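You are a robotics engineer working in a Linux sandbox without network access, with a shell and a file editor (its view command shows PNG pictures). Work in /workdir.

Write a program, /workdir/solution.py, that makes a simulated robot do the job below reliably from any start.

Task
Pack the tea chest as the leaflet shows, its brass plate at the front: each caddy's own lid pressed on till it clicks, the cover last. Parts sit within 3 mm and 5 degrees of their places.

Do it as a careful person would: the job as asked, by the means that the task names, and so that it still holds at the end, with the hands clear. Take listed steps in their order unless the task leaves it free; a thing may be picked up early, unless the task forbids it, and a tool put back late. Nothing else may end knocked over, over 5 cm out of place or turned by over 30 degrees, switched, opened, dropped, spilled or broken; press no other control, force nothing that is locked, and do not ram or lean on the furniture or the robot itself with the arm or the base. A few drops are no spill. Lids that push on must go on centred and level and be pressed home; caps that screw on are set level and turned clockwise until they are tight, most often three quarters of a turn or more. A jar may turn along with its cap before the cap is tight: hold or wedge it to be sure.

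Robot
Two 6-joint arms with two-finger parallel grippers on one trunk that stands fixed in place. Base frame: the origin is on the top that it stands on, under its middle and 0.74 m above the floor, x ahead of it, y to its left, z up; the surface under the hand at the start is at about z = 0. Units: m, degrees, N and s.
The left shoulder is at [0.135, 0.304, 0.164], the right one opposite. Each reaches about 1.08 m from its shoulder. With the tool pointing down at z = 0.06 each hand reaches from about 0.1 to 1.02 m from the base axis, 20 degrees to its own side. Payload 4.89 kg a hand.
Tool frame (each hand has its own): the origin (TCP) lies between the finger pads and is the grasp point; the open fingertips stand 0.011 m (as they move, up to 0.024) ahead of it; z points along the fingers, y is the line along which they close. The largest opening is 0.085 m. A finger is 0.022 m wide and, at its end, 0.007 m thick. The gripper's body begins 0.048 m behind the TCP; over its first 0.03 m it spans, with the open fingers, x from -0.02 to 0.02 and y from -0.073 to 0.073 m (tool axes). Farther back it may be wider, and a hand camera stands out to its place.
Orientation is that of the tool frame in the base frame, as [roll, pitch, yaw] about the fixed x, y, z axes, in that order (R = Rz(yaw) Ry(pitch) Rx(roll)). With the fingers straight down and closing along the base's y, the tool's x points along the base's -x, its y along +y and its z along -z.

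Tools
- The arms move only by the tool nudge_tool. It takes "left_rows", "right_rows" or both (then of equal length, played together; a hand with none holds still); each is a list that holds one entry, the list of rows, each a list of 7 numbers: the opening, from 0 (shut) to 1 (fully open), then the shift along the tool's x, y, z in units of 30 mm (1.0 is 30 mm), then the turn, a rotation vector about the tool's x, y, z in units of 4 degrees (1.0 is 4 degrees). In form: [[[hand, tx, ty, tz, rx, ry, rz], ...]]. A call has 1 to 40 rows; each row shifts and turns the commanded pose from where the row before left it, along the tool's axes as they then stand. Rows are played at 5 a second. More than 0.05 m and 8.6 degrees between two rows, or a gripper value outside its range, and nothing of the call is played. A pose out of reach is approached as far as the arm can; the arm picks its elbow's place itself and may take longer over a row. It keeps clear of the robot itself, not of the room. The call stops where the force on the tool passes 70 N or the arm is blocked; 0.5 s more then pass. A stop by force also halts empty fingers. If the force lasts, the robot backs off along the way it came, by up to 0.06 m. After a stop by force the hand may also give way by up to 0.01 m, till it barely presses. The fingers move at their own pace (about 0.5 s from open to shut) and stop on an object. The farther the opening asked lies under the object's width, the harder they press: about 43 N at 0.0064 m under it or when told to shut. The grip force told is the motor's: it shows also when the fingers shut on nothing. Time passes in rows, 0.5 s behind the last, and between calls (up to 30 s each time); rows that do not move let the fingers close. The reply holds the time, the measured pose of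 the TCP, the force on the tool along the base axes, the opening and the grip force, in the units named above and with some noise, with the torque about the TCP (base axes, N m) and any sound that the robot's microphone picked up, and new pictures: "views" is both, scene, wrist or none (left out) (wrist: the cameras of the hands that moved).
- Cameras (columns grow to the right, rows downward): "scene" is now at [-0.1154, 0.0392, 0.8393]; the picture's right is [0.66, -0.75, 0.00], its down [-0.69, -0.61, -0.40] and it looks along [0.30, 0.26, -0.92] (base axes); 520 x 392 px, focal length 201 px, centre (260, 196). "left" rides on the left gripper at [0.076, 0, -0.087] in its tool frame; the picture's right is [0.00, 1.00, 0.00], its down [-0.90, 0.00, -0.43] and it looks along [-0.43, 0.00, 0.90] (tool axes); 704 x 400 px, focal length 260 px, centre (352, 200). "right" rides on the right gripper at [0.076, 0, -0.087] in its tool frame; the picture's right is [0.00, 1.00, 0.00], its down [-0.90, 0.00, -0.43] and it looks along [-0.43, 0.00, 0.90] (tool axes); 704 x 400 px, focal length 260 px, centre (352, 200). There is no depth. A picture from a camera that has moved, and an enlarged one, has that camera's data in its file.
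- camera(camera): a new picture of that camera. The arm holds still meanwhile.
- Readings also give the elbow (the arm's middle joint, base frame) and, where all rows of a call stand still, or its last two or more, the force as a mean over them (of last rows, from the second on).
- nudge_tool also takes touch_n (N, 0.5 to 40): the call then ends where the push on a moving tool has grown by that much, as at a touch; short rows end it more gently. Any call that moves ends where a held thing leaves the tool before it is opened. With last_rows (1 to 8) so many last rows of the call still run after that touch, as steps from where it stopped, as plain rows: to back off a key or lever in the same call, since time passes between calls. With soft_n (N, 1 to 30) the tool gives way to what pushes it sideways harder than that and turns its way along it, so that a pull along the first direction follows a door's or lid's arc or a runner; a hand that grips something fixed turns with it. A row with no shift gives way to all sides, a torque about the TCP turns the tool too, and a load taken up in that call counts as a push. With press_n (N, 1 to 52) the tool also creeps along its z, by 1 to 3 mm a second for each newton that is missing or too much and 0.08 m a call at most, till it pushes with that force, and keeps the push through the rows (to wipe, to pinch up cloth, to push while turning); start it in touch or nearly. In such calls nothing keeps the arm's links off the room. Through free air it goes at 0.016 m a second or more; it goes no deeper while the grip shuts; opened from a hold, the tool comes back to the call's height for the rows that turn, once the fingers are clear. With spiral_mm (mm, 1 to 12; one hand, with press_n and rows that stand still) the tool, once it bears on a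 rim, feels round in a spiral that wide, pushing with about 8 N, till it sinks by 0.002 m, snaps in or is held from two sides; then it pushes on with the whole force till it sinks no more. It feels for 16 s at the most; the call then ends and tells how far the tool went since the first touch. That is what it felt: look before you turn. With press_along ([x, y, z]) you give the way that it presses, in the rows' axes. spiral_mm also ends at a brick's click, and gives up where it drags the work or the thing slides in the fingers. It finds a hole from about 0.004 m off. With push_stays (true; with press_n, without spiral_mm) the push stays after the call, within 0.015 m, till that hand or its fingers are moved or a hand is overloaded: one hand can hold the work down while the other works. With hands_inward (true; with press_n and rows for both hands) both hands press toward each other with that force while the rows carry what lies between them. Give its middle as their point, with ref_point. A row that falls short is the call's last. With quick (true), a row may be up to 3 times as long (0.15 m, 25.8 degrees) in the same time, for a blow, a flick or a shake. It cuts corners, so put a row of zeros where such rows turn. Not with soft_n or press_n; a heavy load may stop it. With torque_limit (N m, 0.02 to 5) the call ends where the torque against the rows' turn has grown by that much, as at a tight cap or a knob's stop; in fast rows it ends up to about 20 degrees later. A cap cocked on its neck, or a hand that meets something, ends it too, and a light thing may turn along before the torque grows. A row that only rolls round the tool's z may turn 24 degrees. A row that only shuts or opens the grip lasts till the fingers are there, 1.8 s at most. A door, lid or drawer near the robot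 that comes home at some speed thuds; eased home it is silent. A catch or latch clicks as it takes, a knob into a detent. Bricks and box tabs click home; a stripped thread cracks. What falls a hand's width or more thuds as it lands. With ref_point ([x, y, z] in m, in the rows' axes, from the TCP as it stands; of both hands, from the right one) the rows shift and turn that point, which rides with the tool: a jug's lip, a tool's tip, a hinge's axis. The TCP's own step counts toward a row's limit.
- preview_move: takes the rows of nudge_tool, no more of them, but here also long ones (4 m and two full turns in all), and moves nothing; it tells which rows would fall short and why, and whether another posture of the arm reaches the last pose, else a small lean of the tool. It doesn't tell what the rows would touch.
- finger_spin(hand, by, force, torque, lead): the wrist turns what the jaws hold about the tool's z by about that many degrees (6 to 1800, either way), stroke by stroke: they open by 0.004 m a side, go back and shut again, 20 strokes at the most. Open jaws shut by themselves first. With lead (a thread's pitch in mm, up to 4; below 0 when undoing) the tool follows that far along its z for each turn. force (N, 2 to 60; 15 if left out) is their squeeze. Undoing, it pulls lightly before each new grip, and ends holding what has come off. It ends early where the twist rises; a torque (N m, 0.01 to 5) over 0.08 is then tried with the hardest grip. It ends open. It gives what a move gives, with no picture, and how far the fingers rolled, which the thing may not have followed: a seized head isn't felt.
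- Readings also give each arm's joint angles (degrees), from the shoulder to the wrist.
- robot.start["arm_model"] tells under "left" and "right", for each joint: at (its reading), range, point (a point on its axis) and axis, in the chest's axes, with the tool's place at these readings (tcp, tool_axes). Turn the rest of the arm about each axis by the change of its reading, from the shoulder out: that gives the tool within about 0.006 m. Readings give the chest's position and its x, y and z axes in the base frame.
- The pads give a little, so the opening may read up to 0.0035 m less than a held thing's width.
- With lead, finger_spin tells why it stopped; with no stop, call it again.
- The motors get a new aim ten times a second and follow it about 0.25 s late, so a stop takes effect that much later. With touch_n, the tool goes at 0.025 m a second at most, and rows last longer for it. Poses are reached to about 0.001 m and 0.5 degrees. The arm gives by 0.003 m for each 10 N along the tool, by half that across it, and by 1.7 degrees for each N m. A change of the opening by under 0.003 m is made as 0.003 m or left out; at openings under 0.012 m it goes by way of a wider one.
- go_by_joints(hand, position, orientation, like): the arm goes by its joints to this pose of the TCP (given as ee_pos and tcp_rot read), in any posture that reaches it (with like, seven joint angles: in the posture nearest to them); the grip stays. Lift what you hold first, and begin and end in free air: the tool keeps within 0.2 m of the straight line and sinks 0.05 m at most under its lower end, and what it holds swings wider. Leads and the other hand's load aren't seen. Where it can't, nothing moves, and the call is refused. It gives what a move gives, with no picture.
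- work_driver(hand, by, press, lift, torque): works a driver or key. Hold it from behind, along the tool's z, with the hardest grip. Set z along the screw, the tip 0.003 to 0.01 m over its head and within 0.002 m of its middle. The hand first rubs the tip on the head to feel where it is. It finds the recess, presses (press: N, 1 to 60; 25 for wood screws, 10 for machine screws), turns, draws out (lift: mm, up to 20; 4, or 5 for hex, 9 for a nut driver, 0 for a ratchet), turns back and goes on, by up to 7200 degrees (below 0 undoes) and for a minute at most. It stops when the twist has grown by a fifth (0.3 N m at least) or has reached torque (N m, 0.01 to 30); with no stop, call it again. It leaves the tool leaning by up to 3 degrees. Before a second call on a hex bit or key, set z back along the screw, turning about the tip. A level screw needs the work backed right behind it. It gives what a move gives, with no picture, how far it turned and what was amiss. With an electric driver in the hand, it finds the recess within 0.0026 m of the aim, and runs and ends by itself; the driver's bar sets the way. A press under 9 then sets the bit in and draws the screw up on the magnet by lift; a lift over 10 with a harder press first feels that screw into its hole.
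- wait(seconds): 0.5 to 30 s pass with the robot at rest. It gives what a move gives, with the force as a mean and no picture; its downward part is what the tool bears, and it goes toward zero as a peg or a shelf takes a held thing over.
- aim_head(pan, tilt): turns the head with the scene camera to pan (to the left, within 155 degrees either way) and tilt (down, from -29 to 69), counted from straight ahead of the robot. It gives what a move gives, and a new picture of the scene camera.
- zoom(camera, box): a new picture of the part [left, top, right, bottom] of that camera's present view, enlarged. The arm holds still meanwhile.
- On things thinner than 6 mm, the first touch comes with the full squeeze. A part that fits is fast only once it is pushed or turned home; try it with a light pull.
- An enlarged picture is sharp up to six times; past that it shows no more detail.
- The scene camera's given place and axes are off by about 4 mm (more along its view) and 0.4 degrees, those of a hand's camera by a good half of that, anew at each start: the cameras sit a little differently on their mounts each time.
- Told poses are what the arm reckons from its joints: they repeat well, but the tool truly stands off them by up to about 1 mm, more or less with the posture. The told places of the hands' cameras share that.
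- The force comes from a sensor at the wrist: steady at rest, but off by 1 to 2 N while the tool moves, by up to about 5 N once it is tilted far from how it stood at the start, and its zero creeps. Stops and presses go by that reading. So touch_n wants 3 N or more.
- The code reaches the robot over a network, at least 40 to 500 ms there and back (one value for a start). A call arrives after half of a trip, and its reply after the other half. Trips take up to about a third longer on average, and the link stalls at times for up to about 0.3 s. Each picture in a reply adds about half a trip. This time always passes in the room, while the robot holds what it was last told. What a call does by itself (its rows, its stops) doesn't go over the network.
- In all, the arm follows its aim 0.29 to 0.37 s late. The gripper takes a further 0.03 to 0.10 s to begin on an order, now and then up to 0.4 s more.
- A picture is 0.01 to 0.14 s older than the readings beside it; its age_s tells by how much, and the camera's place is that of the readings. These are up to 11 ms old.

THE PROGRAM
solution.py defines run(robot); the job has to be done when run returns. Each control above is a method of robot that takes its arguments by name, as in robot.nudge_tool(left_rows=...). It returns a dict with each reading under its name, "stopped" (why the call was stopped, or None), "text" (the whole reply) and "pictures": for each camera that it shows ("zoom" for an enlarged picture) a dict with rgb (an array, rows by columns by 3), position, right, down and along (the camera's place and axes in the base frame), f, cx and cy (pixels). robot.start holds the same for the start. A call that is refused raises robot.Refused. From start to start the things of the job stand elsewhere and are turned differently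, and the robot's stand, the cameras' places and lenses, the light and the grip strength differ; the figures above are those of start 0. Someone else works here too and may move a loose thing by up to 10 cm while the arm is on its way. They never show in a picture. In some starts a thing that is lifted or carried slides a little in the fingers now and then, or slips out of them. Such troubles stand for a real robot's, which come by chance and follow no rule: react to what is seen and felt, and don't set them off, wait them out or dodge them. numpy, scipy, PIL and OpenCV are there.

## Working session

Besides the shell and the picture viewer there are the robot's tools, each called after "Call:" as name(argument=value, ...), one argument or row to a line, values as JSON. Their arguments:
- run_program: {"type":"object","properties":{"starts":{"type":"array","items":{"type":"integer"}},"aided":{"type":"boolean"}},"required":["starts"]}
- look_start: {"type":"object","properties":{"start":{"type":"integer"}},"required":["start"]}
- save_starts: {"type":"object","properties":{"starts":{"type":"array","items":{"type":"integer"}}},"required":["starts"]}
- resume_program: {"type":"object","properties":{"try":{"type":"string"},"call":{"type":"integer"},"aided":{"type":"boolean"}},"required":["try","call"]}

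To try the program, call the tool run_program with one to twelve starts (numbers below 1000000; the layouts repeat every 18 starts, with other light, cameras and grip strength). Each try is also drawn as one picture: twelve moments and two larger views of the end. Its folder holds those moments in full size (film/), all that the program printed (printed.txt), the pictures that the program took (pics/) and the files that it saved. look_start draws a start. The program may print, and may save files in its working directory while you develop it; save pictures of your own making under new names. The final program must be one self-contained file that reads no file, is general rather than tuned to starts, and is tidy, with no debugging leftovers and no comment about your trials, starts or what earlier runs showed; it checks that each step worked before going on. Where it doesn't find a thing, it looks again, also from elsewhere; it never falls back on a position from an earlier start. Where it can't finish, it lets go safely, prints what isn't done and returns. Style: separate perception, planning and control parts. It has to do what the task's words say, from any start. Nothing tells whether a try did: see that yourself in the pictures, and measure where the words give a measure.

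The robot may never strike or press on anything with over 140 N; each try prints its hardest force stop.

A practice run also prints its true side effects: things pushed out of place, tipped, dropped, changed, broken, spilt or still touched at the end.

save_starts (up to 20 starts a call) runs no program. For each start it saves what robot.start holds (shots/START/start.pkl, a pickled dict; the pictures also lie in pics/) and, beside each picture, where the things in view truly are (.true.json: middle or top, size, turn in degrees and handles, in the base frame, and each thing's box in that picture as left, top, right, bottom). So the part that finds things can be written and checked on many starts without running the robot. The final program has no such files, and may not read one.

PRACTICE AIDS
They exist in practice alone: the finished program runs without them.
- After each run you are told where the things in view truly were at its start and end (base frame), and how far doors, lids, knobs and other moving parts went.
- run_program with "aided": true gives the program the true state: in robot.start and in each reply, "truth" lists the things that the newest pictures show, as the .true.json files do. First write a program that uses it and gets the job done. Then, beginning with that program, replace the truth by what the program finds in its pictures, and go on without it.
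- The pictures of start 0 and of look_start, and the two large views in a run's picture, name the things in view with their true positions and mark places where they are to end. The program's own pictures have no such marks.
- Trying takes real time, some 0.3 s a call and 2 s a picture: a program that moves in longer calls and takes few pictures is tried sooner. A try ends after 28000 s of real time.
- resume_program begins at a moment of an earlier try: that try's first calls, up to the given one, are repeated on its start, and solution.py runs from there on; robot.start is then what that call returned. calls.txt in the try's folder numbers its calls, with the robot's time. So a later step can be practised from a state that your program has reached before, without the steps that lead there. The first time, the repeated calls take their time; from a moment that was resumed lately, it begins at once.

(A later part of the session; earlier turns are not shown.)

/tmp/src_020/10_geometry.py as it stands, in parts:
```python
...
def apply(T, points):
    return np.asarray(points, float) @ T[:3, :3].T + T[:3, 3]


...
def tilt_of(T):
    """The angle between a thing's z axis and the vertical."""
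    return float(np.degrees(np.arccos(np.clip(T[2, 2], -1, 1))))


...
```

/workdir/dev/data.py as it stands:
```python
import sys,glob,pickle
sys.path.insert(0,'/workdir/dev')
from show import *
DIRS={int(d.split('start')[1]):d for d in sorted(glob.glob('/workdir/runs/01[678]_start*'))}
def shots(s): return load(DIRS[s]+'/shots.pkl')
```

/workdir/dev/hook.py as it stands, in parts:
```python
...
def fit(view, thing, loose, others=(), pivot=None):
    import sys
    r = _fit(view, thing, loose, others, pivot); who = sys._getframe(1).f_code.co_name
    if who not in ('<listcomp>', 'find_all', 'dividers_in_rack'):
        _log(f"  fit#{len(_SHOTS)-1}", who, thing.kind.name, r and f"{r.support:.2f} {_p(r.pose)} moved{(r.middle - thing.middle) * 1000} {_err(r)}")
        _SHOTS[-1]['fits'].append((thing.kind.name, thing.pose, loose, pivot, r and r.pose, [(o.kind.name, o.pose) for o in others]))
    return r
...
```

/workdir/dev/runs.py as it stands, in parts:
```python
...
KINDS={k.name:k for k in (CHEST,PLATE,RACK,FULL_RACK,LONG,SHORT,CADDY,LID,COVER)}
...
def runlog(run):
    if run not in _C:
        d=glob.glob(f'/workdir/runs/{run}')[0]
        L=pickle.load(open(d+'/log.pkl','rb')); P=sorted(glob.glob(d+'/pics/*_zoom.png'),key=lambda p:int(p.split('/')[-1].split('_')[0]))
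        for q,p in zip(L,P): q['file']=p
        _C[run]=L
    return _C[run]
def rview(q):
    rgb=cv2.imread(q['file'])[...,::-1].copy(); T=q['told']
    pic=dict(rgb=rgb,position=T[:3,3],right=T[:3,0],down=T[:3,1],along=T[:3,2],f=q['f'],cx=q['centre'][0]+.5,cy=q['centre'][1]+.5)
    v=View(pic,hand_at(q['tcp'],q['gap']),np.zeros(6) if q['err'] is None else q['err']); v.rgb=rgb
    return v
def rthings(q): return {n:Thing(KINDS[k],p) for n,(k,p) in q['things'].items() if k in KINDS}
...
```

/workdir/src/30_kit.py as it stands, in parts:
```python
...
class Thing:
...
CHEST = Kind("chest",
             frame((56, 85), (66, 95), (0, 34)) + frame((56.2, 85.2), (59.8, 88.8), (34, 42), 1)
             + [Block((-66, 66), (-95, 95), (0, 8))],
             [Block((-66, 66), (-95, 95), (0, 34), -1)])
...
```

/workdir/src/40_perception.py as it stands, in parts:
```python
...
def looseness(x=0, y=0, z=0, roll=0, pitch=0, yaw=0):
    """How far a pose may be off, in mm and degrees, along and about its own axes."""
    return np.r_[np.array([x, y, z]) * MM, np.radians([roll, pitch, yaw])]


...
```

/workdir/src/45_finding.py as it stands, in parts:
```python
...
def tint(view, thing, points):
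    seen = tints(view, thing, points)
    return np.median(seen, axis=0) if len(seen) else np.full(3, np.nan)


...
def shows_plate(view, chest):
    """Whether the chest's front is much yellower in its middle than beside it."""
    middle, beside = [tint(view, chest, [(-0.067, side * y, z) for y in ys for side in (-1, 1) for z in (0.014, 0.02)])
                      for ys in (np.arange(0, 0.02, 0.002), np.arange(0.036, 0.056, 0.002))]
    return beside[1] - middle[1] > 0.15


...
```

```bash
cd /workdir && cat src/70_job.py
```

```text
# ---------------------------------------------------------------- the job

SURVEY_SPOTS = [(0.2, 0.2), (0.34, 0.2), (0.2, -0.2), (0.34, -0.2), (0.2, 0.62), (0.34, 0.62),
                (0.34, 0.42), (0.28, 0.0), (0.34, -0.45), (0.42, 0.2), (0.42, -0.2), (0.34, 0.85)]
SURVEY_HEIGHT = 0.36
ABOVE_FINGERS = (138, 0, 566, 243)      # the part of a hand's picture that the fingers leave free
ATTEMPTS = 7


@dataclass
class Load:
    """A thing in a hand: where it came from, and its seat in the axes of a named thing or of the table."""
    name: str
    arm: Arm
    grip: Grip
    in_hand: np.ndarray
    origin: np.ndarray
    base: str | None
    seat: np.ndarray
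    tries: int = 0

    @property
    def height(self):
        return self.grip.carrying_height


class Job:
    """What is known of the table, and the steps that pack the chest."""

    def __init__(self, robot):
        self.arms = [Arm(robot, "left"), Arm(robot, "right")]
        self.refused = robot.Refused
        self.things = {}
        self.load = None
        self.labels_read = set()
        self.packed = set()     # let go of in the chest
        self.home = set()       # and felt or heard to be right down

    # ------------------------------------------------------------ the arms

    def other(self, arm):
        return self.arms[arm is self.arms[0]]

    def crowds(self, arm, points):
        """Whether work at these points needs the other arm turned right away."""
        return any(self.other(arm).reach.distance(point) < 0.38 for point in points)

    def arms_for(self, *points):
        """Each arm in turn, the better suited first, with the other one out of its way."""
        def trouble(arm):
            distances = [arm.reach.distance(point) for point in points]
            shooing = self.crowds(arm, points) and self.other(arm).parking != Arm.AWAY
            return (sum(max(0.27 - d, d - 0.84, 0) for d in distances)
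                    + 0.02 * (arm is not self.arm) + 0.04 * shooing + 0.3 * arm.holds())

        for arm in sorted(self.arms, key=trouble):
            if all(0.11 < arm.reach.distance(point) < 0.97 for point in points):
                self.take(arm, points)
                yield arm

    def take(self, arm, points):
        self.other(arm).park(Arm.AWAY if self.crowds(arm, points) else Arm.ASIDE)
        arm.come_back()
        self.arm = arm

    def visit(self, arm, tools, most=12):
        """Fly to each of these poses that the arm can reach, giving up after so many that it cannot."""
        for tool in tools:
            if room(hand_at(tool, arm.WIDEST), self.obstacles(arm)) < 0.008:
                continue
            if not arm.holds():
                arm.opening = arm.WIDEST
            if arm.try_to_fly(tool):
                yield tool
            elif (most := most - 1) == 0:
                return

    def views_from_all_sides(self, arm, thing, yaw=0.0, apart_by=55):
        taken = []
        fresh = (tool for tool in viewpoints(arm.reach, thing.middle, yaw)
                 if all(abs(wrap(yaw_of(tool) - before)) > apart_by for before in taken))
        for tool in self.visit(arm, fresh):
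            taken.append(yaw_of(tool))
            yield arm.look_at(thing)

    def calibrate(self, arm):
        """Learn once how this arm's camera sits on its mount, from pictures of the chest."""
        chest = self.things["chest"]
        if arm.mount_error is not None or arm.reach.distance(chest.place) > 0.97:
            return
        self.take(arm, [chest.place])
        views = list(islice(self.views_from_all_sides(arm, chest), 3))
        found = mount_error_from(views, chest, self.others("chest"))
        if found is None:
            self.lose("chest")
        arm.mount_error = found[0]
        self.note("chest", found[1])

    # ------------------------------------------------------------ knowing where things are

    def others(self, *names):
        return [thing for name, thing in self.things.items() if name not in names]

    def pose_of(self, name):
        return self.things[name].pose if name else np.eye(4)

    def obstacles(self, arm, *but):
        idle = self.other(arm)
        return [*self.others(*but), idle.reach.shoulder(idle.tool)]

    def note(self, name, thing):
        """Keep a thing's new pose. What is packed moves with the chest."""
        if name == "chest":
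            change = thing.pose @ inv(self.things[name].pose)
            for packed in self.packed:
                self.things[packed] = self.things[packed].at(change @ self.things[packed].pose)
        self.things[name] = thing

    def survey(self, spot, yaw):
        """A wide picture from high above a spot, in a list that is empty if no arm gets there."""
        tool = hand_pose((*spot, SURVEY_HEIGHT), yaw)
        for arm in self.arms_for(tool[:3, 3]):
            for _ in self.visit(arm, [tool]):
                return [arm.picture(ABOVE_FINGERS)]
        return []

    def search(self, names, near=None):
        """Look over the table until all these things are found, first round a point if one is given."""
        stations = [] if near is None else [(near[:2], yaw) for yaw in (0, 70, -70)]
        census, found = Census(names, self.others(*names)), {}
        for spot, yaw in stations + [(spot, yaw) for yaw in (0, 70) for spot in SURVEY_SPOTS]:
            if len(found) == len(names):
                break
            for view in self.survey(spot, yaw):
                census.add(view)
            found = census.identify()
        for name, thing in found.items():
            before = self.things.setdefault(name, thing)
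            turned = wrap(yaw_of(thing.pose) - yaw_of(before.pose), 180)
            self.note(name, thing.at(upright(*thing.place, yaw_of(before.pose) + turned)))
            self.labels_read.discard(name)
        if len(found) < len(names):
            raise Setback("not found: " + ", ".join(name for name in names if name not in found))

    def lose(self, name):
        """Search for a thing that is not where it was, and begin the step anew."""
        if self.things[name].kind not in DIVIDERS:
            self.search([name], self.things[name].place)
        raise Setback(f"the {name} was not where it had been")

    def refit(self, view, name, loose, *hiding):
        """Bring a thing's pose up to date from a picture, and tell whether it was there."""
        thing = fit(view, self.things[name], loose, [*self.others(name), *hiding])
        there = thing is not None and thing.support > LEAST_SUPPORT[thing.kind]
        if there:
            self.note(name, thing)
        return there

    def close_views(self, name, yaw=0.0, also=()):
        """Pictures of a thing from one side after another, by whichever arm can take them."""
        for arm in self.arms_for(self.things[name].place, *also):
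            self.calibrate(arm)
            self.take(arm, [self.things[name].place])
            yield from self.views_from_all_sides(arm, self.things[name], yaw)

    def find_front(self):
        """Turn the chest's own axes so that its brass plate is at their front."""
        for half_turn in (0, 180):
            chest = self.things["chest"].at(self.things["chest"].pose @ upright(0, 0, 0, half_turn))
            self.things["plate"] = Thing(PLATE, chest.pose)
            view = next(self.close_views("plate", yaw_of(chest.pose)), None)
            del self.things["plate"]
            if view and shows_plate(view, chest):
                self.things["chest"] = chest
                return
        raise Setback("the brass plate was not seen")

    def sort_out_rack(self):
        """Tell the dividers in the rack apart."""
        for view in islice(self.close_views("rack", yaw_of(self.things["rack"].pose)), 3):
            found = dividers_in_rack(view, self.others("rack"))
            if found:
                self.things.update(zip(("rack", *(part.name for part in LEAFLET[:3])), found))
                return
        self.lose("rack")

    def examine(self, part):
        """Look closely at a part: its place, its colour and a caddy's label."""
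        name, seen_from = part.name, []
        facing = yaw_of(self.things[name].pose) if part.kind in DIVIDERS else 0
        for earlier, view in enumerate(islice(self.close_views(name, facing, [self.things["chest"].place]), 4)):
            if self.refit(view, name, looseness(4, 4, yaw=0 if part.kind in ROUND else 2)):
                if part.kind in ROUND and not seen_from:
                    self.check_colour(view, part)
                seen_from.append(unit(view.eye - self.things[name].place))
                if part.kind is not CADDY or name in self.labels_read or self.read_label(view, name):
                    return
            elif earlier and not seen_from:
                break
        if not seen_from:
            self.lose(name)
        blank_side = np.degrees(np.arctan2(*np.sum(seen_from, axis=0)[1::-1]))
        self.things[name] = self.things[name].at(upright(*self.things[name].place, blank_side))

    def check_colour(self, view, part):
        thing = self.things[part.name]
        names = [f"{colour} {part.kind.name}" for colour in PAINTS]
        misfits = colour_misfits(view, thing) + [np.inf if name in self.packed else 0 for name in names]
        truly = names[misfits.argmin()]
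        if truly != part.name:
            self.things[part.name], self.things[truly] = self.things[truly], thing
            self.labels_read -= {part.name, truly}
            raise Setback(f"that was the {truly}")

    def read_label(self, view, name):
        caddy = self.things[name]
        yaw = label_yaw(view, caddy, self.others(name))
        if yaw is not None:
            self.things[name] = caddy.at(upright(*caddy.place, yaw))
            self.labels_read.add(name)
        return yaw is not None

    # ------------------------------------------------------------ moving things

    def plan(self, name, goals):
        """An arm and a carry that take a thing to one of the goals, or None."""
        thing = self.things[name]
        points = [thing.place, goals[0][:3, 3]]
        for arm in self.arms_for(*points):
            self.calibrate(arm)
            self.take(arm, points)
            for carry in islice(carries(arm.reach, thing, goals, self.obstacles(arm, name)), 40):
                if arm.can_follow(arm.route(carry.pick) + arm.reach.route(carry.pick, carry.drop, carry.grip.carrying_height)):
                    return arm, carry
        return None

    def plan_relay(self, name, yaws):
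        """An arm and a carry that take a thing to bare table where it is easier to get at, or None."""
        thing = self.things[name]
        nearest = [min((arm.reach for arm in self.arms), key=lambda reach: abs(reach.distance(point) - 0.55))
                   for point in (thing.place, self.things["chest"].place)]
        margin = norm(thing.kind.points[:, :2], axis=1).max() + 0.025
        views, tried = [], []
        for place in islice(resting_places(thing, nearest, self.others(name)), 300):
            if not any(view.frames(ring(margin, 0, 8) + place[:3, 3]).all() for view in views):
                views += self.survey(place[:2, 3] + (0.05, 0), 0)
            if all(apart(place, before) > 0.05 for before in tried) and any(
                    is_bare(view, place[:3, 3], margin) for view in views):
                tried.append(place)
                found = self.plan(name, [place @ upright(0, 0, 0, yaw) for yaw in yaws])
                if found or len(tried) == 4:
                    return found
        return None

    def grasp(self, name, arm, carry, base):
        """Close the fingers on a thing, after a last look from just above it."""
        grip, thing = carry.grip, self.things[name]
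        arm.opening = grip.opening
        arm.fly(at_height(carry.pick, max(carry.pick[2, 3] + 0.03, 0.105)))
        along = 0.3 if thing.kind in DIVIDERS else 2
        if not self.refit(arm.look_at(thing), name, looseness(2, along, yaw=0 if thing.kind in ROUND else 1)):
            raise Setback(f"the {name} was not under the hand")
        pick = self.things[name].pose @ grip.tool
        arm.go(at_height(pick, arm.aim[2, 3]))
        arm.go(pick, touch_n=6)
        arm.set_opening(0)
        if not max(grip.width - 0.004, 0.002) < arm.gap < grip.width + 0.003:
            arm.set_opening(grip.opening)
            raise Setback(f"the fingers did not close on the {name}")
        in_hand = centred_between_fingers(inv(arm.tool) @ self.things[name].pose, grip)
        seat = inv(self.pose_of(base)) @ carry.goal
        self.load = Load(name, arm, grip, in_hand, arm.tool @ in_hand, base, seat)

    def fetch(self, part):
        """Take a part in hand for its seat or, if no arm can carry it there, for a better spot on the table."""
        self.examine(part)
        base = part.name.replace("lid", "caddy") if part.kind is LID else "chest"
        seat = self.things[base].pose @ (upright(0, 0, 0.05) if part.kind is LID else part.seat)
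        goals = [seat @ upright(0, 0, 0, yaw) for yaw in same_looking_turns(part.kind)]
        found = (part.kind is not CADDY or part.name in self.labels_read) and self.plan(part.name, goals)
        if found:
            self.grasp(part.name, *found, base)
        elif part.kind not in DIVIDERS and (found := self.plan_relay(part.name, (0, -30, 30))):
            self.grasp(part.name, *found, None)
        else:
            raise Setback("no arm can carry it")

    def bring_over(self, load, goal):
        """Carry the load to where the camera sees both it and its goal, and measure both there."""
        arm, name = load.arm, load.name
        arm.rise(load.height)
        self.take(arm, [goal[:3, 3]])
        above = at_height(goal @ load.grip.tool, load.height + 0.015)
        ahead = shifted(above, *(-0.035 * unit(above[:2, 0])))
        if not any(arm.try_to_fly(tool, load.height) for tool in (ahead, above) if np.isfinite(arm.reach.strain(tool))):
            raise Setback("its goal is out of reach")
        thing = self.things[name].at(arm.tool @ load.in_hand)
        view = arm.look_at(thing, self.things[load.base] if load.base else thing.at(goal))
        held = fit_held(view, thing, arm.tool)
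        if held is None:
            raise Setback(f"the {name} was not seen in the hand")
        self.things[name], load.in_hand = held, inv(arm.tool) @ held.pose
        if load.base == "chest" and not self.refit(view, "chest", looseness(2, 2, 0.7, yaw=1)):
            self.lose("chest")
        if held.kind is LID and load.base and not self.refit(view, load.base, looseness(2, 2)):
            self.lose("chest")

    def set_down(self, goal, rims=()):
        """Lower the load to a goal and let go of it. Tell how far above the goal it came to rest."""
        load, arm = self.load, self.load.arm
        tool = goal @ inv(load.in_hand)
        arm.go(at_height(tool, arm.aim[2, 3]))
        arm.sounds = ""
        height = feel_into_seat(arm, tool, rims)
        arm.go(at_height(arm.aim, arm.tool[2, 3] - 0.0005))
        arm.set_opening(load.grip.release_opening)
        self.things[load.name], self.load = self.things[load.name].at(goal), None
        arm.rise(arm.aim[2, 3] + 0.035)
        return height

    def deliver(self):
        """Take the load to its goal. After two failures it goes back, to be gripped afresh."""
        load = self.load
        load.tries += 1
        if load.tries > 2:
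            self.put_back()
            return
        kind = self.things[load.name].kind
        self.bring_over(load, self.pose_of(load.base) @ load.seat)
        height = self.set_down(self.pose_of(load.base) @ load.seat, RIMS[kind] if load.base else ())
        if load.base:
            self.packed.add(load.name)
            if load.arm.heard_click() or (kind is not LID and height < SEATED_WITHIN) or kind is CADDY:
                self.home.add(load.name)

    def put_back(self):
        load, arm = self.load, self.load.arm
        self.take(arm, [load.origin[:3, 3]])
        arm.fly(at_height(load.origin @ inv(load.in_hand), load.height), load.height)
        self.set_down(load.origin, RIMS[RACK] if self.things[load.name].kind in DIVIDERS else ())

    def press_home(self, part):
        """Press a lid until it clicks, or push another part down until its top is where it belongs."""
        thing = self.things[part.name]
        top = apply(thing.pose, (0, 0, part.kind.points[:, 2].max()))
        for arm in self.arms_for(top):
            for tool in pressing_poses(arm.reach, top, yaw_of(arm.tool))[:12]:
                lift = 0.02 if part.kind is LID else 0.035
                if arm.try_to_fly(shifted(tool, dz=lift), tool[2, 3] + lift):
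                    height = press_down(arm, tool, (15, 25, 35, 45, 52) if part.kind is LID else (10,))
                    arm.rise()
                    if arm.heard_click() if part.kind is LID else height < SEATED_WITHIN:
                        self.home.add(part.name)
                        return
                    self.unpack(part)
                    raise Setback("it did not go home")
        raise Setback("no arm can press it")

    def unpack(self, part):
        self.packed.discard(part.name)
        self.home.discard(part.name)

    def centre(self, part):
        """Shift a caddy to the middle of its cell, by its lid if it has one."""
        thing = self.things[part.name]
        goal = pose(apply(self.things["chest"].pose, part.seat[:3, 3]), thing.pose[:3, :3])
        found = self.plan(part.name, [goal])
        if not found:
            raise Setback("no arm can centre it")
        self.grasp(part.name, *found, "chest")
        self.load.arm.rise(self.load.arm.aim[2, 3] + 0.003)
        self.set_down(goal)

    def offset_from_seat(self, part):
        """How far a packed part lies from its seat, as seen from the first side that shows it; None if none does."""
        for view in islice(self.close_views("chest", 30), 3):
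            if self.refit(view, "chest", looseness(2, 2, 0.7, yaw=1)):
                seat = self.things["chest"].pose @ part.seat
                self.things[part.name] = self.things[part.name].at(at_height(self.things[part.name].pose, seat[2, 3]))
                across_only = part.kind in DIVIDERS
                if self.refit(view, part.name, looseness(1.5, 0 if across_only else 1.5)):
                    return apart(self.things[part.name].pose, seat)
        return None

    def check_seated(self, part):
        for tolerance in (0.0018, 0.0022, 0.0026):
            offset = self.offset_from_seat(part)
            if offset is not None and offset < (tolerance if part.kind in ROUND else 0.0026):
                return
            if offset is None or part.kind not in ROUND:
                break
            self.centre(part)
        self.unpack(part)
        raise Setback("it was not seen in its seat")

    # ------------------------------------------------------------ the whole job

    def take_stock(self):
        names = ["chest", "rack", *(part.name for part in LEAFLET if part.kind not in DIVIDERS)]
        self.search([name for name in names if name not in self.things])
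        self.find_front()
        self.sort_out_rack()

    def install(self, part):
        """Go on with a part from whatever state it is in, until it is seen in its seat."""
        for _ in range(3):
            if part.name not in self.packed:
                if not self.load:
                    self.fetch(part)
                self.deliver()
        if part.name not in self.packed:
            raise Setback("it did not get to its seat")
        if part.name not in self.home:
            self.press_home(part)
        self.check_seated(part)

    def recover(self):
        """Bring the working hand up into free air, and note it if its load has slipped out."""
        load = self.load
        if load and not load.arm.holds():
            fallen = load.arm.tool @ load.in_hand
            self.things[load.name] = self.things[load.name].at(upright(*fallen[:2, 3], 0, yaw_of(fallen)))
            self.labels_read.discard(load.name)
            self.load = None
        self.arm.rise(self.load.height if self.load else TRAVEL_HEIGHT)

    def persist(self, title, step, *arguments):
        """Try a step until it works, and tell whether it did."""
        for _ in range(ATTEMPTS):
            try:
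                self.recover()
                step(*arguments)
                return True
            except (Setback, self.refused) as setback:
                print(f"{title}: {setback}")
        return False

    def withdraw(self):
        if self.load:
            self.put_back()
        self.arm.opening = Arm.WIDEST
        self.arm.rise(0.3)

    def pack(self):
        """Follow the leaflet, with a second look at the lids before the cover hides them."""
        lids = [part for part in LEAFLET if part.kind is LID]
        steps = [*LEAFLET[:-1], *lids, LEAFLET[-1]]
        if self.persist("taking stock", self.take_stock):
            while steps and self.persist(steps[0].name, self.install, steps[0]):
                del steps[0]
        self.persist("withdrawing", self.withdraw)
        if steps:
            print("Not done:", ", ".join(part.name for part in LEAFLET if part in steps))
        else:
            print("The tea chest is packed.")


def run(robot):
    Job(robot).pack()
```

```bash
cd /workdir && cat dev/hook.py dev/build.sh dev/runs.py dev/core.py && ls dev && ls runs | tail -30
```

```text
# ======== dev hook ========
import pickle as _pk, traceback as _tb, time as _time
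np.set_printoptions(precision=1, suppress=True, linewidth=200)
_LOG = open('log.txt', 'w'); _S = dict(t=0, n=0, pics=0, truth=None, job=None); _SHOTS = []; _T = {}
def _log(*a):
    print(f"[{_S['n']} {_S['t']:.0f}s]", *a, file=_LOG, flush=True)
class _Robot:
    def __init__(s, r): s.r = r; s.start = r.start; s.Refused = r.Refused
    def __getattr__(s, name):
        f = getattr(s.r, name)
        def call(**k):
            t0, s0 = _time.time(), _S['t']; r = f(**k); _S['n'] += 1; _S['t'] = r.get('time') or _S['t']
            a = _T.setdefault(name + ('/short' if name == 'nudge_tool' and _S['t'] - s0 < 2.6 else ''), [0, 0, 0]); a[0] += 1; a[1] += _time.time() - t0; a[2] += _S['t'] - s0
            if r.get('pictures'): _S['truth'] = r.get('truth'); _S['pics'] += 1
            if name == 'preview_move' and 'every row' not in r['text']: _log('   preview', list(k)[0][:1], r['text'][r['text'].find('(row'):][:70])
            if r.get('stopped') or r.get('heard'): _log('   stopped', str(r.get('stopped'))[:110], 'heard', r.get('heard'), 'gap', r.get('left_finger_gap'), r.get('right_finger_gap'))
            return r
        return call
def _p(T): return f"({T[0,3]*1000:.1f},{T[1,3]*1000:.1f},{T[2,3]*1000:.1f} y{yaw_of(T):.1f} t{min(tilt_of(T),180-tilt_of(T)):.1f})"
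def _err(t):
    key = {'chest': 'tea chest', 'caddy': 'tea caddy', 'lid': 'caddy lid'}.get(t.kind.name, t.kind.name)
    c = [q for q in _S['truth'] or [] if key in q['name']]
    if not c: return ''
    q = min(c, key=lambda q: norm(q['centre'] - t.middle))
    return f"err{(t.middle - q['centre']) * 1000} dyaw {wrap(yaw_of(t.pose) - q['yaw'] - 90, 360 if t.kind is CADDY else 180):.1f} TILT {q['tilt']} {q['name'].split()[0]}"
_fit = fit
def fit(view, thing, loose, others=(), pivot=None):
    import sys
    r = _fit(view, thing, loose, others, pivot); who = sys._getframe(1).f_code.co_name
    if who not in ('<listcomp>', 'find_all', 'dividers_in_rack'):
        _log(f"  fit#{len(_SHOTS)-1}", who, thing.kind.name, r and f"{r.support:.2f} {_p(r.pose)} moved{(r.middle - thing.middle) * 1000} {_err(r)}")
        _SHOTS[-1]['fits'].append((thing.kind.name, thing.pose, loose, pivot, r and r.pose, [(o.kind.name, o.pose) for o in others]))
    return r
_picture = Arm.picture
def _pic(s, box):
    v = _picture(s, box)
    _SHOTS.append(dict(call=_S['n'], pic=_S['pics'], side=s.side, tcp=s.tool, gap=s.gap, err=s.mount_error, truth=_S['truth'], fits=[], told=v.told_pose, f=v.f, centre=v.centre,
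                       things={n: (t.kind.name, t.pose) for n, t in _S['job'].things.items()}))
    _log(f" picture#{len(_SHOTS)-1}", s.side, _p(s.tool), f"f{v.f:.0f}")
    return v
Arm.picture = _pic
_follow = Arm.follow
def _f(s, poses, **k):
    r = _follow(s, poses, **k)
    if len(poses) > 1 and poses[-1] is poses[-2] or k: _log('      at', _p(s.tool), 'aim', poses[-1][:3, 3] * 1000, 'F', s.force, 'M', np.round(s.torque * 100), *k.values())
    return r
Arm.follow = _f
def _wrap(name):
    f = getattr(Job, name)
    def g(s, *a, **k):
        _log(name, *[getattr(x, 'name', None) or getattr(x, 'side', None) or (x if isinstance(x, str) else '') for x in a])
        try: r = f(s, *a, **k)
        except Setback as e: _log('SETBACK', name, e); raise
        if name == 'plan' and r: _log('  ->', r[0].side, 'pick', _p(r[1].pick), 'drop', _p(r[1].drop), 'w', r[1].grip.width)
        if name == 'grasp': _log('  gap', a[1].gap)
        if name in ('set_down', 'offset_from_seat'): _log('  =>', name, r and round(r * 1000, 1))
        if name == 'read_label': _log('  label', r, _err(s.things[a[1]]))
        return r
    setattr(Job, name, g)
for _n in ('search', 'examine', 'plan', 'plan_relay', 'grasp', 'read_label', 'bring_over', 'check_seated', 'offset_from_seat', 'set_down', 'put_back', 'press_home', 'centre', 'install'):
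    if hasattr(Job, _n): _wrap(_n)
_init = Job.__init__
def _i(s, robot): _S['job'] = s; _init(s, robot)
Job.__init__ = _i
_run = run
def run(robot):
    t0 = _time.time()
    try: _run(_Robot(robot))
    except Exception: _log(_tb.format_exc()); print(_tb.format_exc()[-600:])
    finally:
        _pk.dump(_SHOTS, open('log.pkl', 'wb'))
        _log({k: [round(x) for x in v] for k, v in _T.items()}); _log('END', sorted(_S['job'].home), f"real {_time.time()-t0:.0f} cpu {_time.process_time():.0f}")
        print(len(_S['job'].home), 'done', f"real {_time.time()-t0:.0f} cpu {_time.process_time():.0f} sim {_S['t']:.0f} calls {_S['n']} pics {_S['pics']}")
#!/bin/bash
cd /workdir; cat src/*.py > solution.py; [ "$1" = dev ] && cat dev/hook.py >> solution.py; python3 -m py_compile solution.py && wc -l solution.py
from core import *
KINDS={k.name:k for k in (CHEST,PLATE,RACK,FULL_RACK,LONG,SHORT,CADDY,LID,COVER)}
_C={}
def runlog(run):
    if run not in _C:
        d=glob.glob(f'/workdir/runs/{run}')[0]
        L=pickle.load(open(d+'/log.pkl','rb')); P=sorted(glob.glob(d+'/pics/*_zoom.png'),key=lambda p:int(p.split('/')[-1].split('_')[0]))
        for q,p in zip(L,P): q['file']=p
        _C[run]=L
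    return _C[run]
def rview(q):
    rgb=cv2.imread(q['file'])[...,::-1].copy(); T=q['told']
    pic=dict(rgb=rgb,position=T[:3,3],right=T[:3,0],down=T[:3,1],along=T[:3,2],f=q['f'],cx=q['centre'][0]+.5,cy=q['centre'][1]+.5)
    v=View(pic,hand_at(q['tcp'],q['gap']),np.zeros(6) if q['err'] is None else q['err']); v.rgb=rgb
    return v
def rthings(q): return {n:Thing(KINDS[k],p) for n,(k,p) in q['things'].items() if k in KINDS}
def show(items,cols=3,scale=0.8):
    sheet([rview(runlog(r)[i]).rgb for r,i in items],'/workdir/pics/a.png',cols,scale,[f"{r} #{i}" for r,i in items])
import sys,glob,time;sys.path.insert(0,'/workdir/dev')
for f in sorted(glob.glob('/workdir/src/[0-4]*.py')): exec(compile(open(f).read(),f,'exec'))
from data import DIRS,shots,load,sheet
import pickle
np.set_printoptions(precision=2,suppress=True,linewidth=170)
def mkview(q,err=None): return View(q,hand_at(q['tcp'],q['gap']),np.zeros(6) if err is None else err)
def truth(s,q=None):
    T=pickle.load(open(DIRS[s]+'/truth.pkl','rb')) if s!=17 else {}
    ts=list(T.values()) if T else [t for q2 in shots(s) for t in q2['truth']]
    D={t['name']+(str(t['centre'][0]) if 'short' in t['name'] else ''):t for t in ts}
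    if q: D.update({t['name']+(str(t['centre'][0]) if 'short' in t['name'] else ''):t for t in q['truth']})
    W={}
    for n,t in D.items():
        k={'long':LONG,'short':SHORT}.get(n.split()[0]) or (CADDY if 'tea caddy' in n else LID if 'caddy lid' in n else COVER if 'cover' in n else None)
        if k: W[n]=Thing(k,upright(*t['centre'][:2],t['foot_top_z'][0],t['yaw']+90));W[n].colour=n.split()[0]
    x,y=W['long divider'].place[:2]
    W['chest']=Thing(CHEST,upright(x,y-0.235));W['rack']=Thing(RACK,upright(x-0.04,y))
    return W
def overlay(v,things,k=2,others=()):
    im=cv2.resize(v.image.clip(0,255).astype('u1'),None,fx=k,fy=k,interpolation=cv2.INTER_CUBIC)
    for t in things:
        o=Outline(v,t,[x for x in (*things,*others) if x is not t],0.001)
        if len(o.points)==0: continue
        off,w=o.nearest_edges()
        for p,ww,d in zip(o.pixels,w,off): cv2.circle(im,tuple(np.rint(((p+.5)*k-.5)*8).astype(int)),8,(0,255,0) if ww>.5 and abs(d)<1.2 else (255,0,255),-1,cv2.LINE_AA,3)
    return im
def calib(S,W,side):
    vs=[mkview(q) for q in S if q['name'].startswith(side[0].upper()+'chest')]
    if len(vs)<2: return np.zeros(6),None
    return mount_error_from(vs,W['chest'],[t for n,t in W.items() if n!='chest'])
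base0.py
build.sh
caddies.pkl
cal.pkl
col.pkl
collect.py
core.py
core0.py
data.py
found.pkl
hook.py
meas_chest.py
mk.sh
p5.pkl
probes.py
run_collect.py
run_lid.py
run_phys.py
runs.py
show.py
t.py
t_box.py
t_cal.py
t_col.py
t_dims.py
t_feat.py
t_find.py
t_lab0.py
016_start3
017_start0
017_start1
017_start17
017_start9
018_start0
018_start1
018_start10
018_start11
018_start2
018_start5
018_start6
018_start7
018_start8
018_start9
019_start4
020_start4
020_start7
021_start0
021_start1
021_start10
021_start11
021_start12
021_start2
021_start3
021_start5
021_start6
021_start7
021_start8
021_start9
```

View /workdir/start0/pics/000_scene.png

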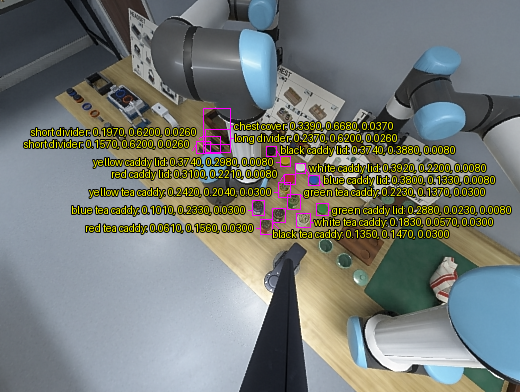

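```bash
cd /workdir/dev && cp -r ../src /tmp/src_021 && cat > t_plate2.py <<'E'
from runs import *
def yellowness(view,chest):
    def band(ys): 
        return [tint(view,chest,[(x,side*y,z) for y in ys for side in (-1,1)])[1] for x in (-0.0665,) for z in np.arange(0.004,0.032,0.002)]
    m,b=band(np.arange(0,0.02,0.002)),band(np.arange(0.036,0.056,0.002))
    return np.array(b)-np.array(m)
items=[]
for s in (0,1,2,3,5,6,7,8,9,10,11,12):
    r=f'021_start{s}';L=runlog(r)
    for i,q in enumerate(L):
        if 'plate' in q['things'] and not q['fits']:
            W=rthings(q); 
            c=Thing(CHEST,W['plate'].pose); v=rview(q)
            eye=apply(inv(c.pose),v.eye)
            if norm(eye[:2])>0.3: continue
            d=yellowness(v,c)
            print(s,i,'eye',eye,shows_plate(v,c),np.round(np.nanmax(d),2),np.round(np.nanmin(d),2))
E
python3 t_plate2.py; grep -n "plate" ../runs/021_start*/printed.txt
```

```text
0 6 eye [-0.09 -0.    0.24] False 0.35 -0.01
0 7 eye [-0.05  0.08  0.24] False -0.02 -0.02
0 9 eye [-0.1  -0.01  0.26] True 0.38 0.05
1 6 eye [-0.03 -0.    0.26] False -0.02 -0.02
1 7 eye [-0.05 -0.08  0.24] False -0.01 -0.02
1 9 eye [-0.1   0.    0.25] False 0.39 -0.0
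1 10 eye [-0.15  0.05  0.24] False 0.05 -0.03
1 11 eye [-0.1   0.    0.26] False 0.38 0.02
1 12 eye [-0.15  0.05  0.24] False 0.05 -0.03
1 13 eye [-0.1   0.    0.25] True 0.38 0.03
2 13 eye [-0.03  0.    0.26] False 0.01 0.01
2 14 eye [-0.05 -0.08  0.24] False 0.04 0.03
2 16 eye [-0.1  -0.    0.26] False 0.2 0.03
2 17 eye [-0.15  0.05  0.24] False 0.04 -0.08
2 18 eye [-0.1   0.    0.26] False 0.34 0.04
2 19 eye [-0.15  0.05  0.24] False 0.03 -0.06
2 20 eye [-0.1  -0.    0.26] True 0.36 0.04
3 4 eye [-0.09  0.    0.24] True 0.39 0.06
3 5 eye [-0.05  0.08  0.24] False 0.02 0.02
3 7 eye [-0.16  0.    0.24] True 0.71 -0.03
5 3 eye [-0.09 -0.    0.24] True 0.45 0.1
5 4 eye [-0.05  0.08  0.24] False 0.06 0.04
5 6 eye [-0.16  0.    0.24] True 0.69 0.0
6 4 eye [-0.09 -0.    0.24] False 0.15 -0.02
6 5 eye [-0.05  0.08  0.24] False 0.08 0.07
6 7 eye [-0.16 -0.    0.24] True 0.73 0.06
7 13 eye [-0.03  0.    0.26] False -0.02 -0.02
7 14 eye [-0.05  0.08  0.24] False 0.16 0.12
7 16 eye [-0.1  -0.    0.26] True 0.48 0.11
8 4 eye [-0.09 -0.    0.24] False 0.4 -0.01
8 5 eye [-0.05  0.08  0.24] True 0.15 0.14
8 7 eye [-0.16 -0.    0.24] True 0.62 0.04
9 6 eye [-0.09 -0.    0.24] False 0.29 0.03
9 7 eye [-0.05  0.08  0.24] False 0.08 0.06
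9 9 eye [-0.1  -0.    0.26] False 0.36 -0.01
9 10 eye [-0.15  0.05  0.24] False 0.03 -0.04
9 11 eye [-0.1  -0.    0.26] True 0.42 0.04
10 3 eye [-0.09  0.    0.24] False 0.16 0.01
10 4 eye [-0.05  0.08  0.24] False 0.09 0.07
10 6 eye [-0.16 -0.    0.23] True 0.66 0.01
11 4 eye [-0.09  0.    0.24] False 0.06 0.02
11 5 eye [-0.05  0.08  0.24] False 0.01 0.0
11 7 eye [-0.16  0.    0.24] True 0.64 0.06
12 4 eye [-0.09  0.    0.24] True 0.34 -0.02
12 5 eye [-0.05  0.08  0.24] False 0.02 0.02
12 7 eye [-0.16 -0.    0.24] True 0.64 0.03
../runs/021_start1/printed.txt:1:taking stock: the brass plate was not seen
../runs/021_start1/printed.txt:2:taking stock: the brass plate was not seen
../runs/021_start2/printed.txt:1:taking stock: the brass plate was not seen
../runs/021_start2/printed.txt:2:taking stock: the brass plate was not seen
../runs/021_start9/printed.txt:1:taking stock: the brass plate was not seen
```

```bash
cd /workdir/dev && cat > t_held2.py <<'E'
from runs import *
from multiprocessing import Pool
def one(r):
    out=[]
    for i,q in enumerate(runlog(r)):
        fs=[f for f in q['fits'] if f[3] is not None]
        if not fs: continue
        k,T,loose,pivot,res,_=fs[0]; v=rview(q); th=Thing(KINDS[k],T); sw=1 if k=='cover' else 0
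        st=fit(v,th,looseness(0.8,0.8,yaw=sw),pivot=pivot); sl=fit(v,th,looseness(2,0.8,2.5,0,2.5,sw),pivot=pivot)
        key={'caddy':'tea caddy','lid':'caddy lid'}.get(k,k); c=[t for t in q['truth'] if key in t['name']]
        t=min(c,key=lambda t:norm(t['centre']-th.middle)) if c else None
        e=lambda a: (pivot[:3,:3].T@(a.middle-th.middle))*1000
        tr=(pivot[:3,:3].T@(t['centre']-th.middle))*1000 if t else None
        out.append(f"{r[4:]:8}{i:3} {k[:6]:6} st {st.support:.2f} {e(st)[:2]} sl {sl.support-st.support:+.2f} {e(sl)} tilt {tilt_of(sl.pose):.1f} true {tr} {t and t['tilt']}" if st and sl and (sl.support-st.support>0.04 or st.support<0.6 or (t and (t['tilt']>1 or abs(tr[2])>3))) else None)
    return out
with Pool(6) as p: R=sum(p.map(one,[f'021_start{s}' for s in (0,1,2,3,5,6,7,8,9,10,11,12)]),[])
print(len(R)); print('\n'.join(x for x in R if x))
E
nproc; python3 t_held2.py
```

```text
2
165
start0   61 lid    st 0.77 [ 0.85 -0.18] sl +0.06 [-0.03 -0.24  0.91] tilt 0.6 true [ 1.02  1.2  -0.55] 0
start0   69 lid    st 0.65 [-0.12  0.62] sl +0.24 [-0.88  0.62  1.77] tilt 0.4 true [ 0.97  0.09 -0.05] 0
start0   95 cover  st 0.61 [ 0.45 -0.58] sl +0.21 [0.43 0.42 1.86] tilt 0.8 true [0.88 0.3  0.98] 1
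start0   96 cover  st 0.23 [ 0.5  -1.25] sl +0.14 [ 3.07  0.3  -4.6 ] tilt 5.2 true [-1.03  0.09 -0.75] 1
start0  100 cover  st 0.20 [-0.37  0.09] sl +0.04 [ 3.98 -0.1  -3.51] tilt 4.8 true [-0.1   0.76 -0.53] 0
start0  104 cover  st 0.19 [ 0.76 -0.05] sl +0.07 [ 3.57  0.36 -3.04] tilt 2.7 true [-0.31  0.58 -1.83] 0
start1   21 short  st 0.82 [-0.76 -0.44] sl +0.07 [-0.98 -0.51  1.46] tilt 2.3 true [ 0.05 -0.31 -0.36] 0
start1   66 lid    st 0.71 [-0.23 -0.2 ] sl +0.11 [-0.14 -0.23 -0.03] tilt 3.7 true [ 1.23 -0.51 -1.7 ] 7
start1   68 lid    st 0.90 [-1.05 -0.01] sl -0.05 [-0.06 -0.03 -0.1 ] tilt 0.6 true [ 1.48 -0.15 -1.96] 3
start2   32 short  st 0.79 [1.64 0.15] sl +0.04 [1.43 0.2  0.57] tilt 0.2 true [0.56 0.88 0.12] 0
start2   63 lid    st 0.67 [-0.13 -0.76] sl +0.20 [-0.52 -0.66  0.9 ] tilt 1.8 true [-0.73  0.25 -0.15] 0
start2   67 lid    st 0.61 [-0.11 -0.58] sl +0.27 [-0.57 -0.53  1.08] tilt 1.8 true [-0.64  0.31 -0.05] 0
start2   73 lid    st 0.62 [-0.32 -0.48] sl +0.21 [-0.86 -0.54  1.31] tilt 0.9 true [-1.13  0.8   0.26] 0
start2   87 lid    st 0.63 [ 0.42 -0.29] sl +0.21 [-0.3  -0.33  2.01] tilt 1.2 true [-0.58  0.58  0.05] 0
start3   18 short  st 0.81 [1.32 0.65] sl +0.08 [-1.5   0.69  3.24] tilt 0.6 true [-0.74  0.36 -0.55] 0
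start3   50 lid    st 0.83 [-0.07  0.74] sl +0.08 [-0.49  0.83  0.78] tilt 1.6 true [0.44 0.22 0.15] 0
start3   53 lid    st 0.81 [0.22 0.96] sl +0.10 [ 1.55  1.03 -0.86] tilt 1.4 true [ 1.94  0.34 -1.32] 1
start3   55 lid    st 0.88 [0.2  0.27] sl +0.00 [ 0.22  0.24 -0.2 ] tilt 0.4 true [ 0.26 -0.44 -1.26] 3
start5   55 lid    st 0.60 [-0.18  1.21] sl +0.26 [-0.74  1.2   1.35] tilt 1.1 true [-0.56 -0.38  0.45] 0
start5   59 lid    st 0.75 [-0.25  1.35] sl +0.13 [-0.61  1.26  0.87] tilt 1.2 true [-0.51  0.04  0.15] 0
start5   67 lid    st 0.87 [-0.46  0.7 ] sl +0.05 [-0.75  0.73  0.58] tilt 1.2 true [-0.23 -0.49  0.05] 0
start5   75 lid    st 0.71 [0.1  1.77] sl +0.10 [-0.96  1.56  0.99] tilt 1.3 true [-0.39  0.4   0.05] 0
start6   22 short  st 0.81 [-0.   -0.49] sl +0.05 [ 1.89 -0.51  1.4 ] tilt 1.3 true [-0.   -0.15  0.04] 0
start6   57 lid    st 0.77 [-1.23 -1.11] sl +0.06 [-1.62 -1.05  0.69] tilt 1.5 true [-1.06  0.45 -0.15] 0
start6   61 lid    st 0.81 [-1.13 -1.06] sl +0.10 [-1.36 -1.01  0.46] tilt 1.2 true [-0.93  0.48 -0.55] 0
start6   65 lid    st 0.65 [-0.17 -0.69] sl +0.23 [-0.79 -0.7   1.48] tilt 1.6 true [0.2  0.39 0.45] 0
start6   77 lid    st 0.76 [-0.64 -0.81] sl +0.13 [-1.27 -0.61  0.22] tilt 1.8 true [-1.36  0.19 -0.45] 0
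start7   29 short  st 0.84 [1.66 0.66] sl +0.05 [ 0.88  0.63 -1.76] tilt 2.4 true [1.65 0.11 0.32] 0
start7   60 lid    st 0.76 [-0.3  -0.13] sl +0.06 [-0.8   0.02  0.37] tilt 1.5 true [-0.46  0.59 -0.45] 0
start7   64 lid    st 0.77 [0.35 0.05] sl +0.11 [-0.21  0.09  0.37] tilt 1.7 true [ 0.03  0.56 -0.85] 0
start7   68 lid    st 0.70 [1.17 0.15] sl +0.21 [0.36 0.11 1.69] tilt 0.4 true [1.25 0.55 0.05] 0
start7   72 lid    st 0.81 [-0.07 -0.03] sl +0.08 [ 0.01  0.05 -0.33] tilt 2.2 true [-0.31 -0.4  -0.35] 0
start8   54 lid    st 0.59 [0.58 1.96] sl +0.32 [-1.27  1.77  4.13] tilt 0.7 true [-0.8   0.01  3.86] 1
start8   55 lid    st 0.55 [-2.22  0.82] sl +0.07 [3.59 0.79 1.75] tilt 1.4 true [-2.31 -0.51  2.61] 16
start8   71 lid    st 0.73 [-0.89  1.74] sl +0.07 [-1.76  1.64  0.59] tilt 1.2 true [-1.72  0.08 -0.44] 0
start9   53 lid    st 0.83 [-0.24 -0.83] sl +0.05 [-0.89 -0.69  0.48] tilt 1.2 true [ 0.22  0.17 -0.65] 0
start9   57 lid    st 0.80 [-0.2  -0.49] sl +0.10 [-0.75 -0.37  0.16] tilt 2.1 true [ 0.75  0.07 -0.65] 0
start11  18 short  st 0.84 [1.17 1.22] sl +0.05 [-0.08  1.14  3.8 ] tilt 1.0 true [-1.17  0.05  0.34] 0
start11  56 lid    st 0.80 [1.51 0.48] sl +0.11 [1.27 0.48 0.07] tilt 1.9 true [ 0.9   0.06 -0.65] 0
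start11  60 lid    st 0.82 [-1.33  1.28] sl +0.07 [-1.41  1.29 -0.14] tilt 1.3 true [-0.37 -0.13 -0.45] 0
start11  76 lid    st 0.73 [1.21 0.61] sl +0.18 [0.38 0.69 0.35] tilt 2.0 true [-0.36 -0.5  -0.15] 0
```

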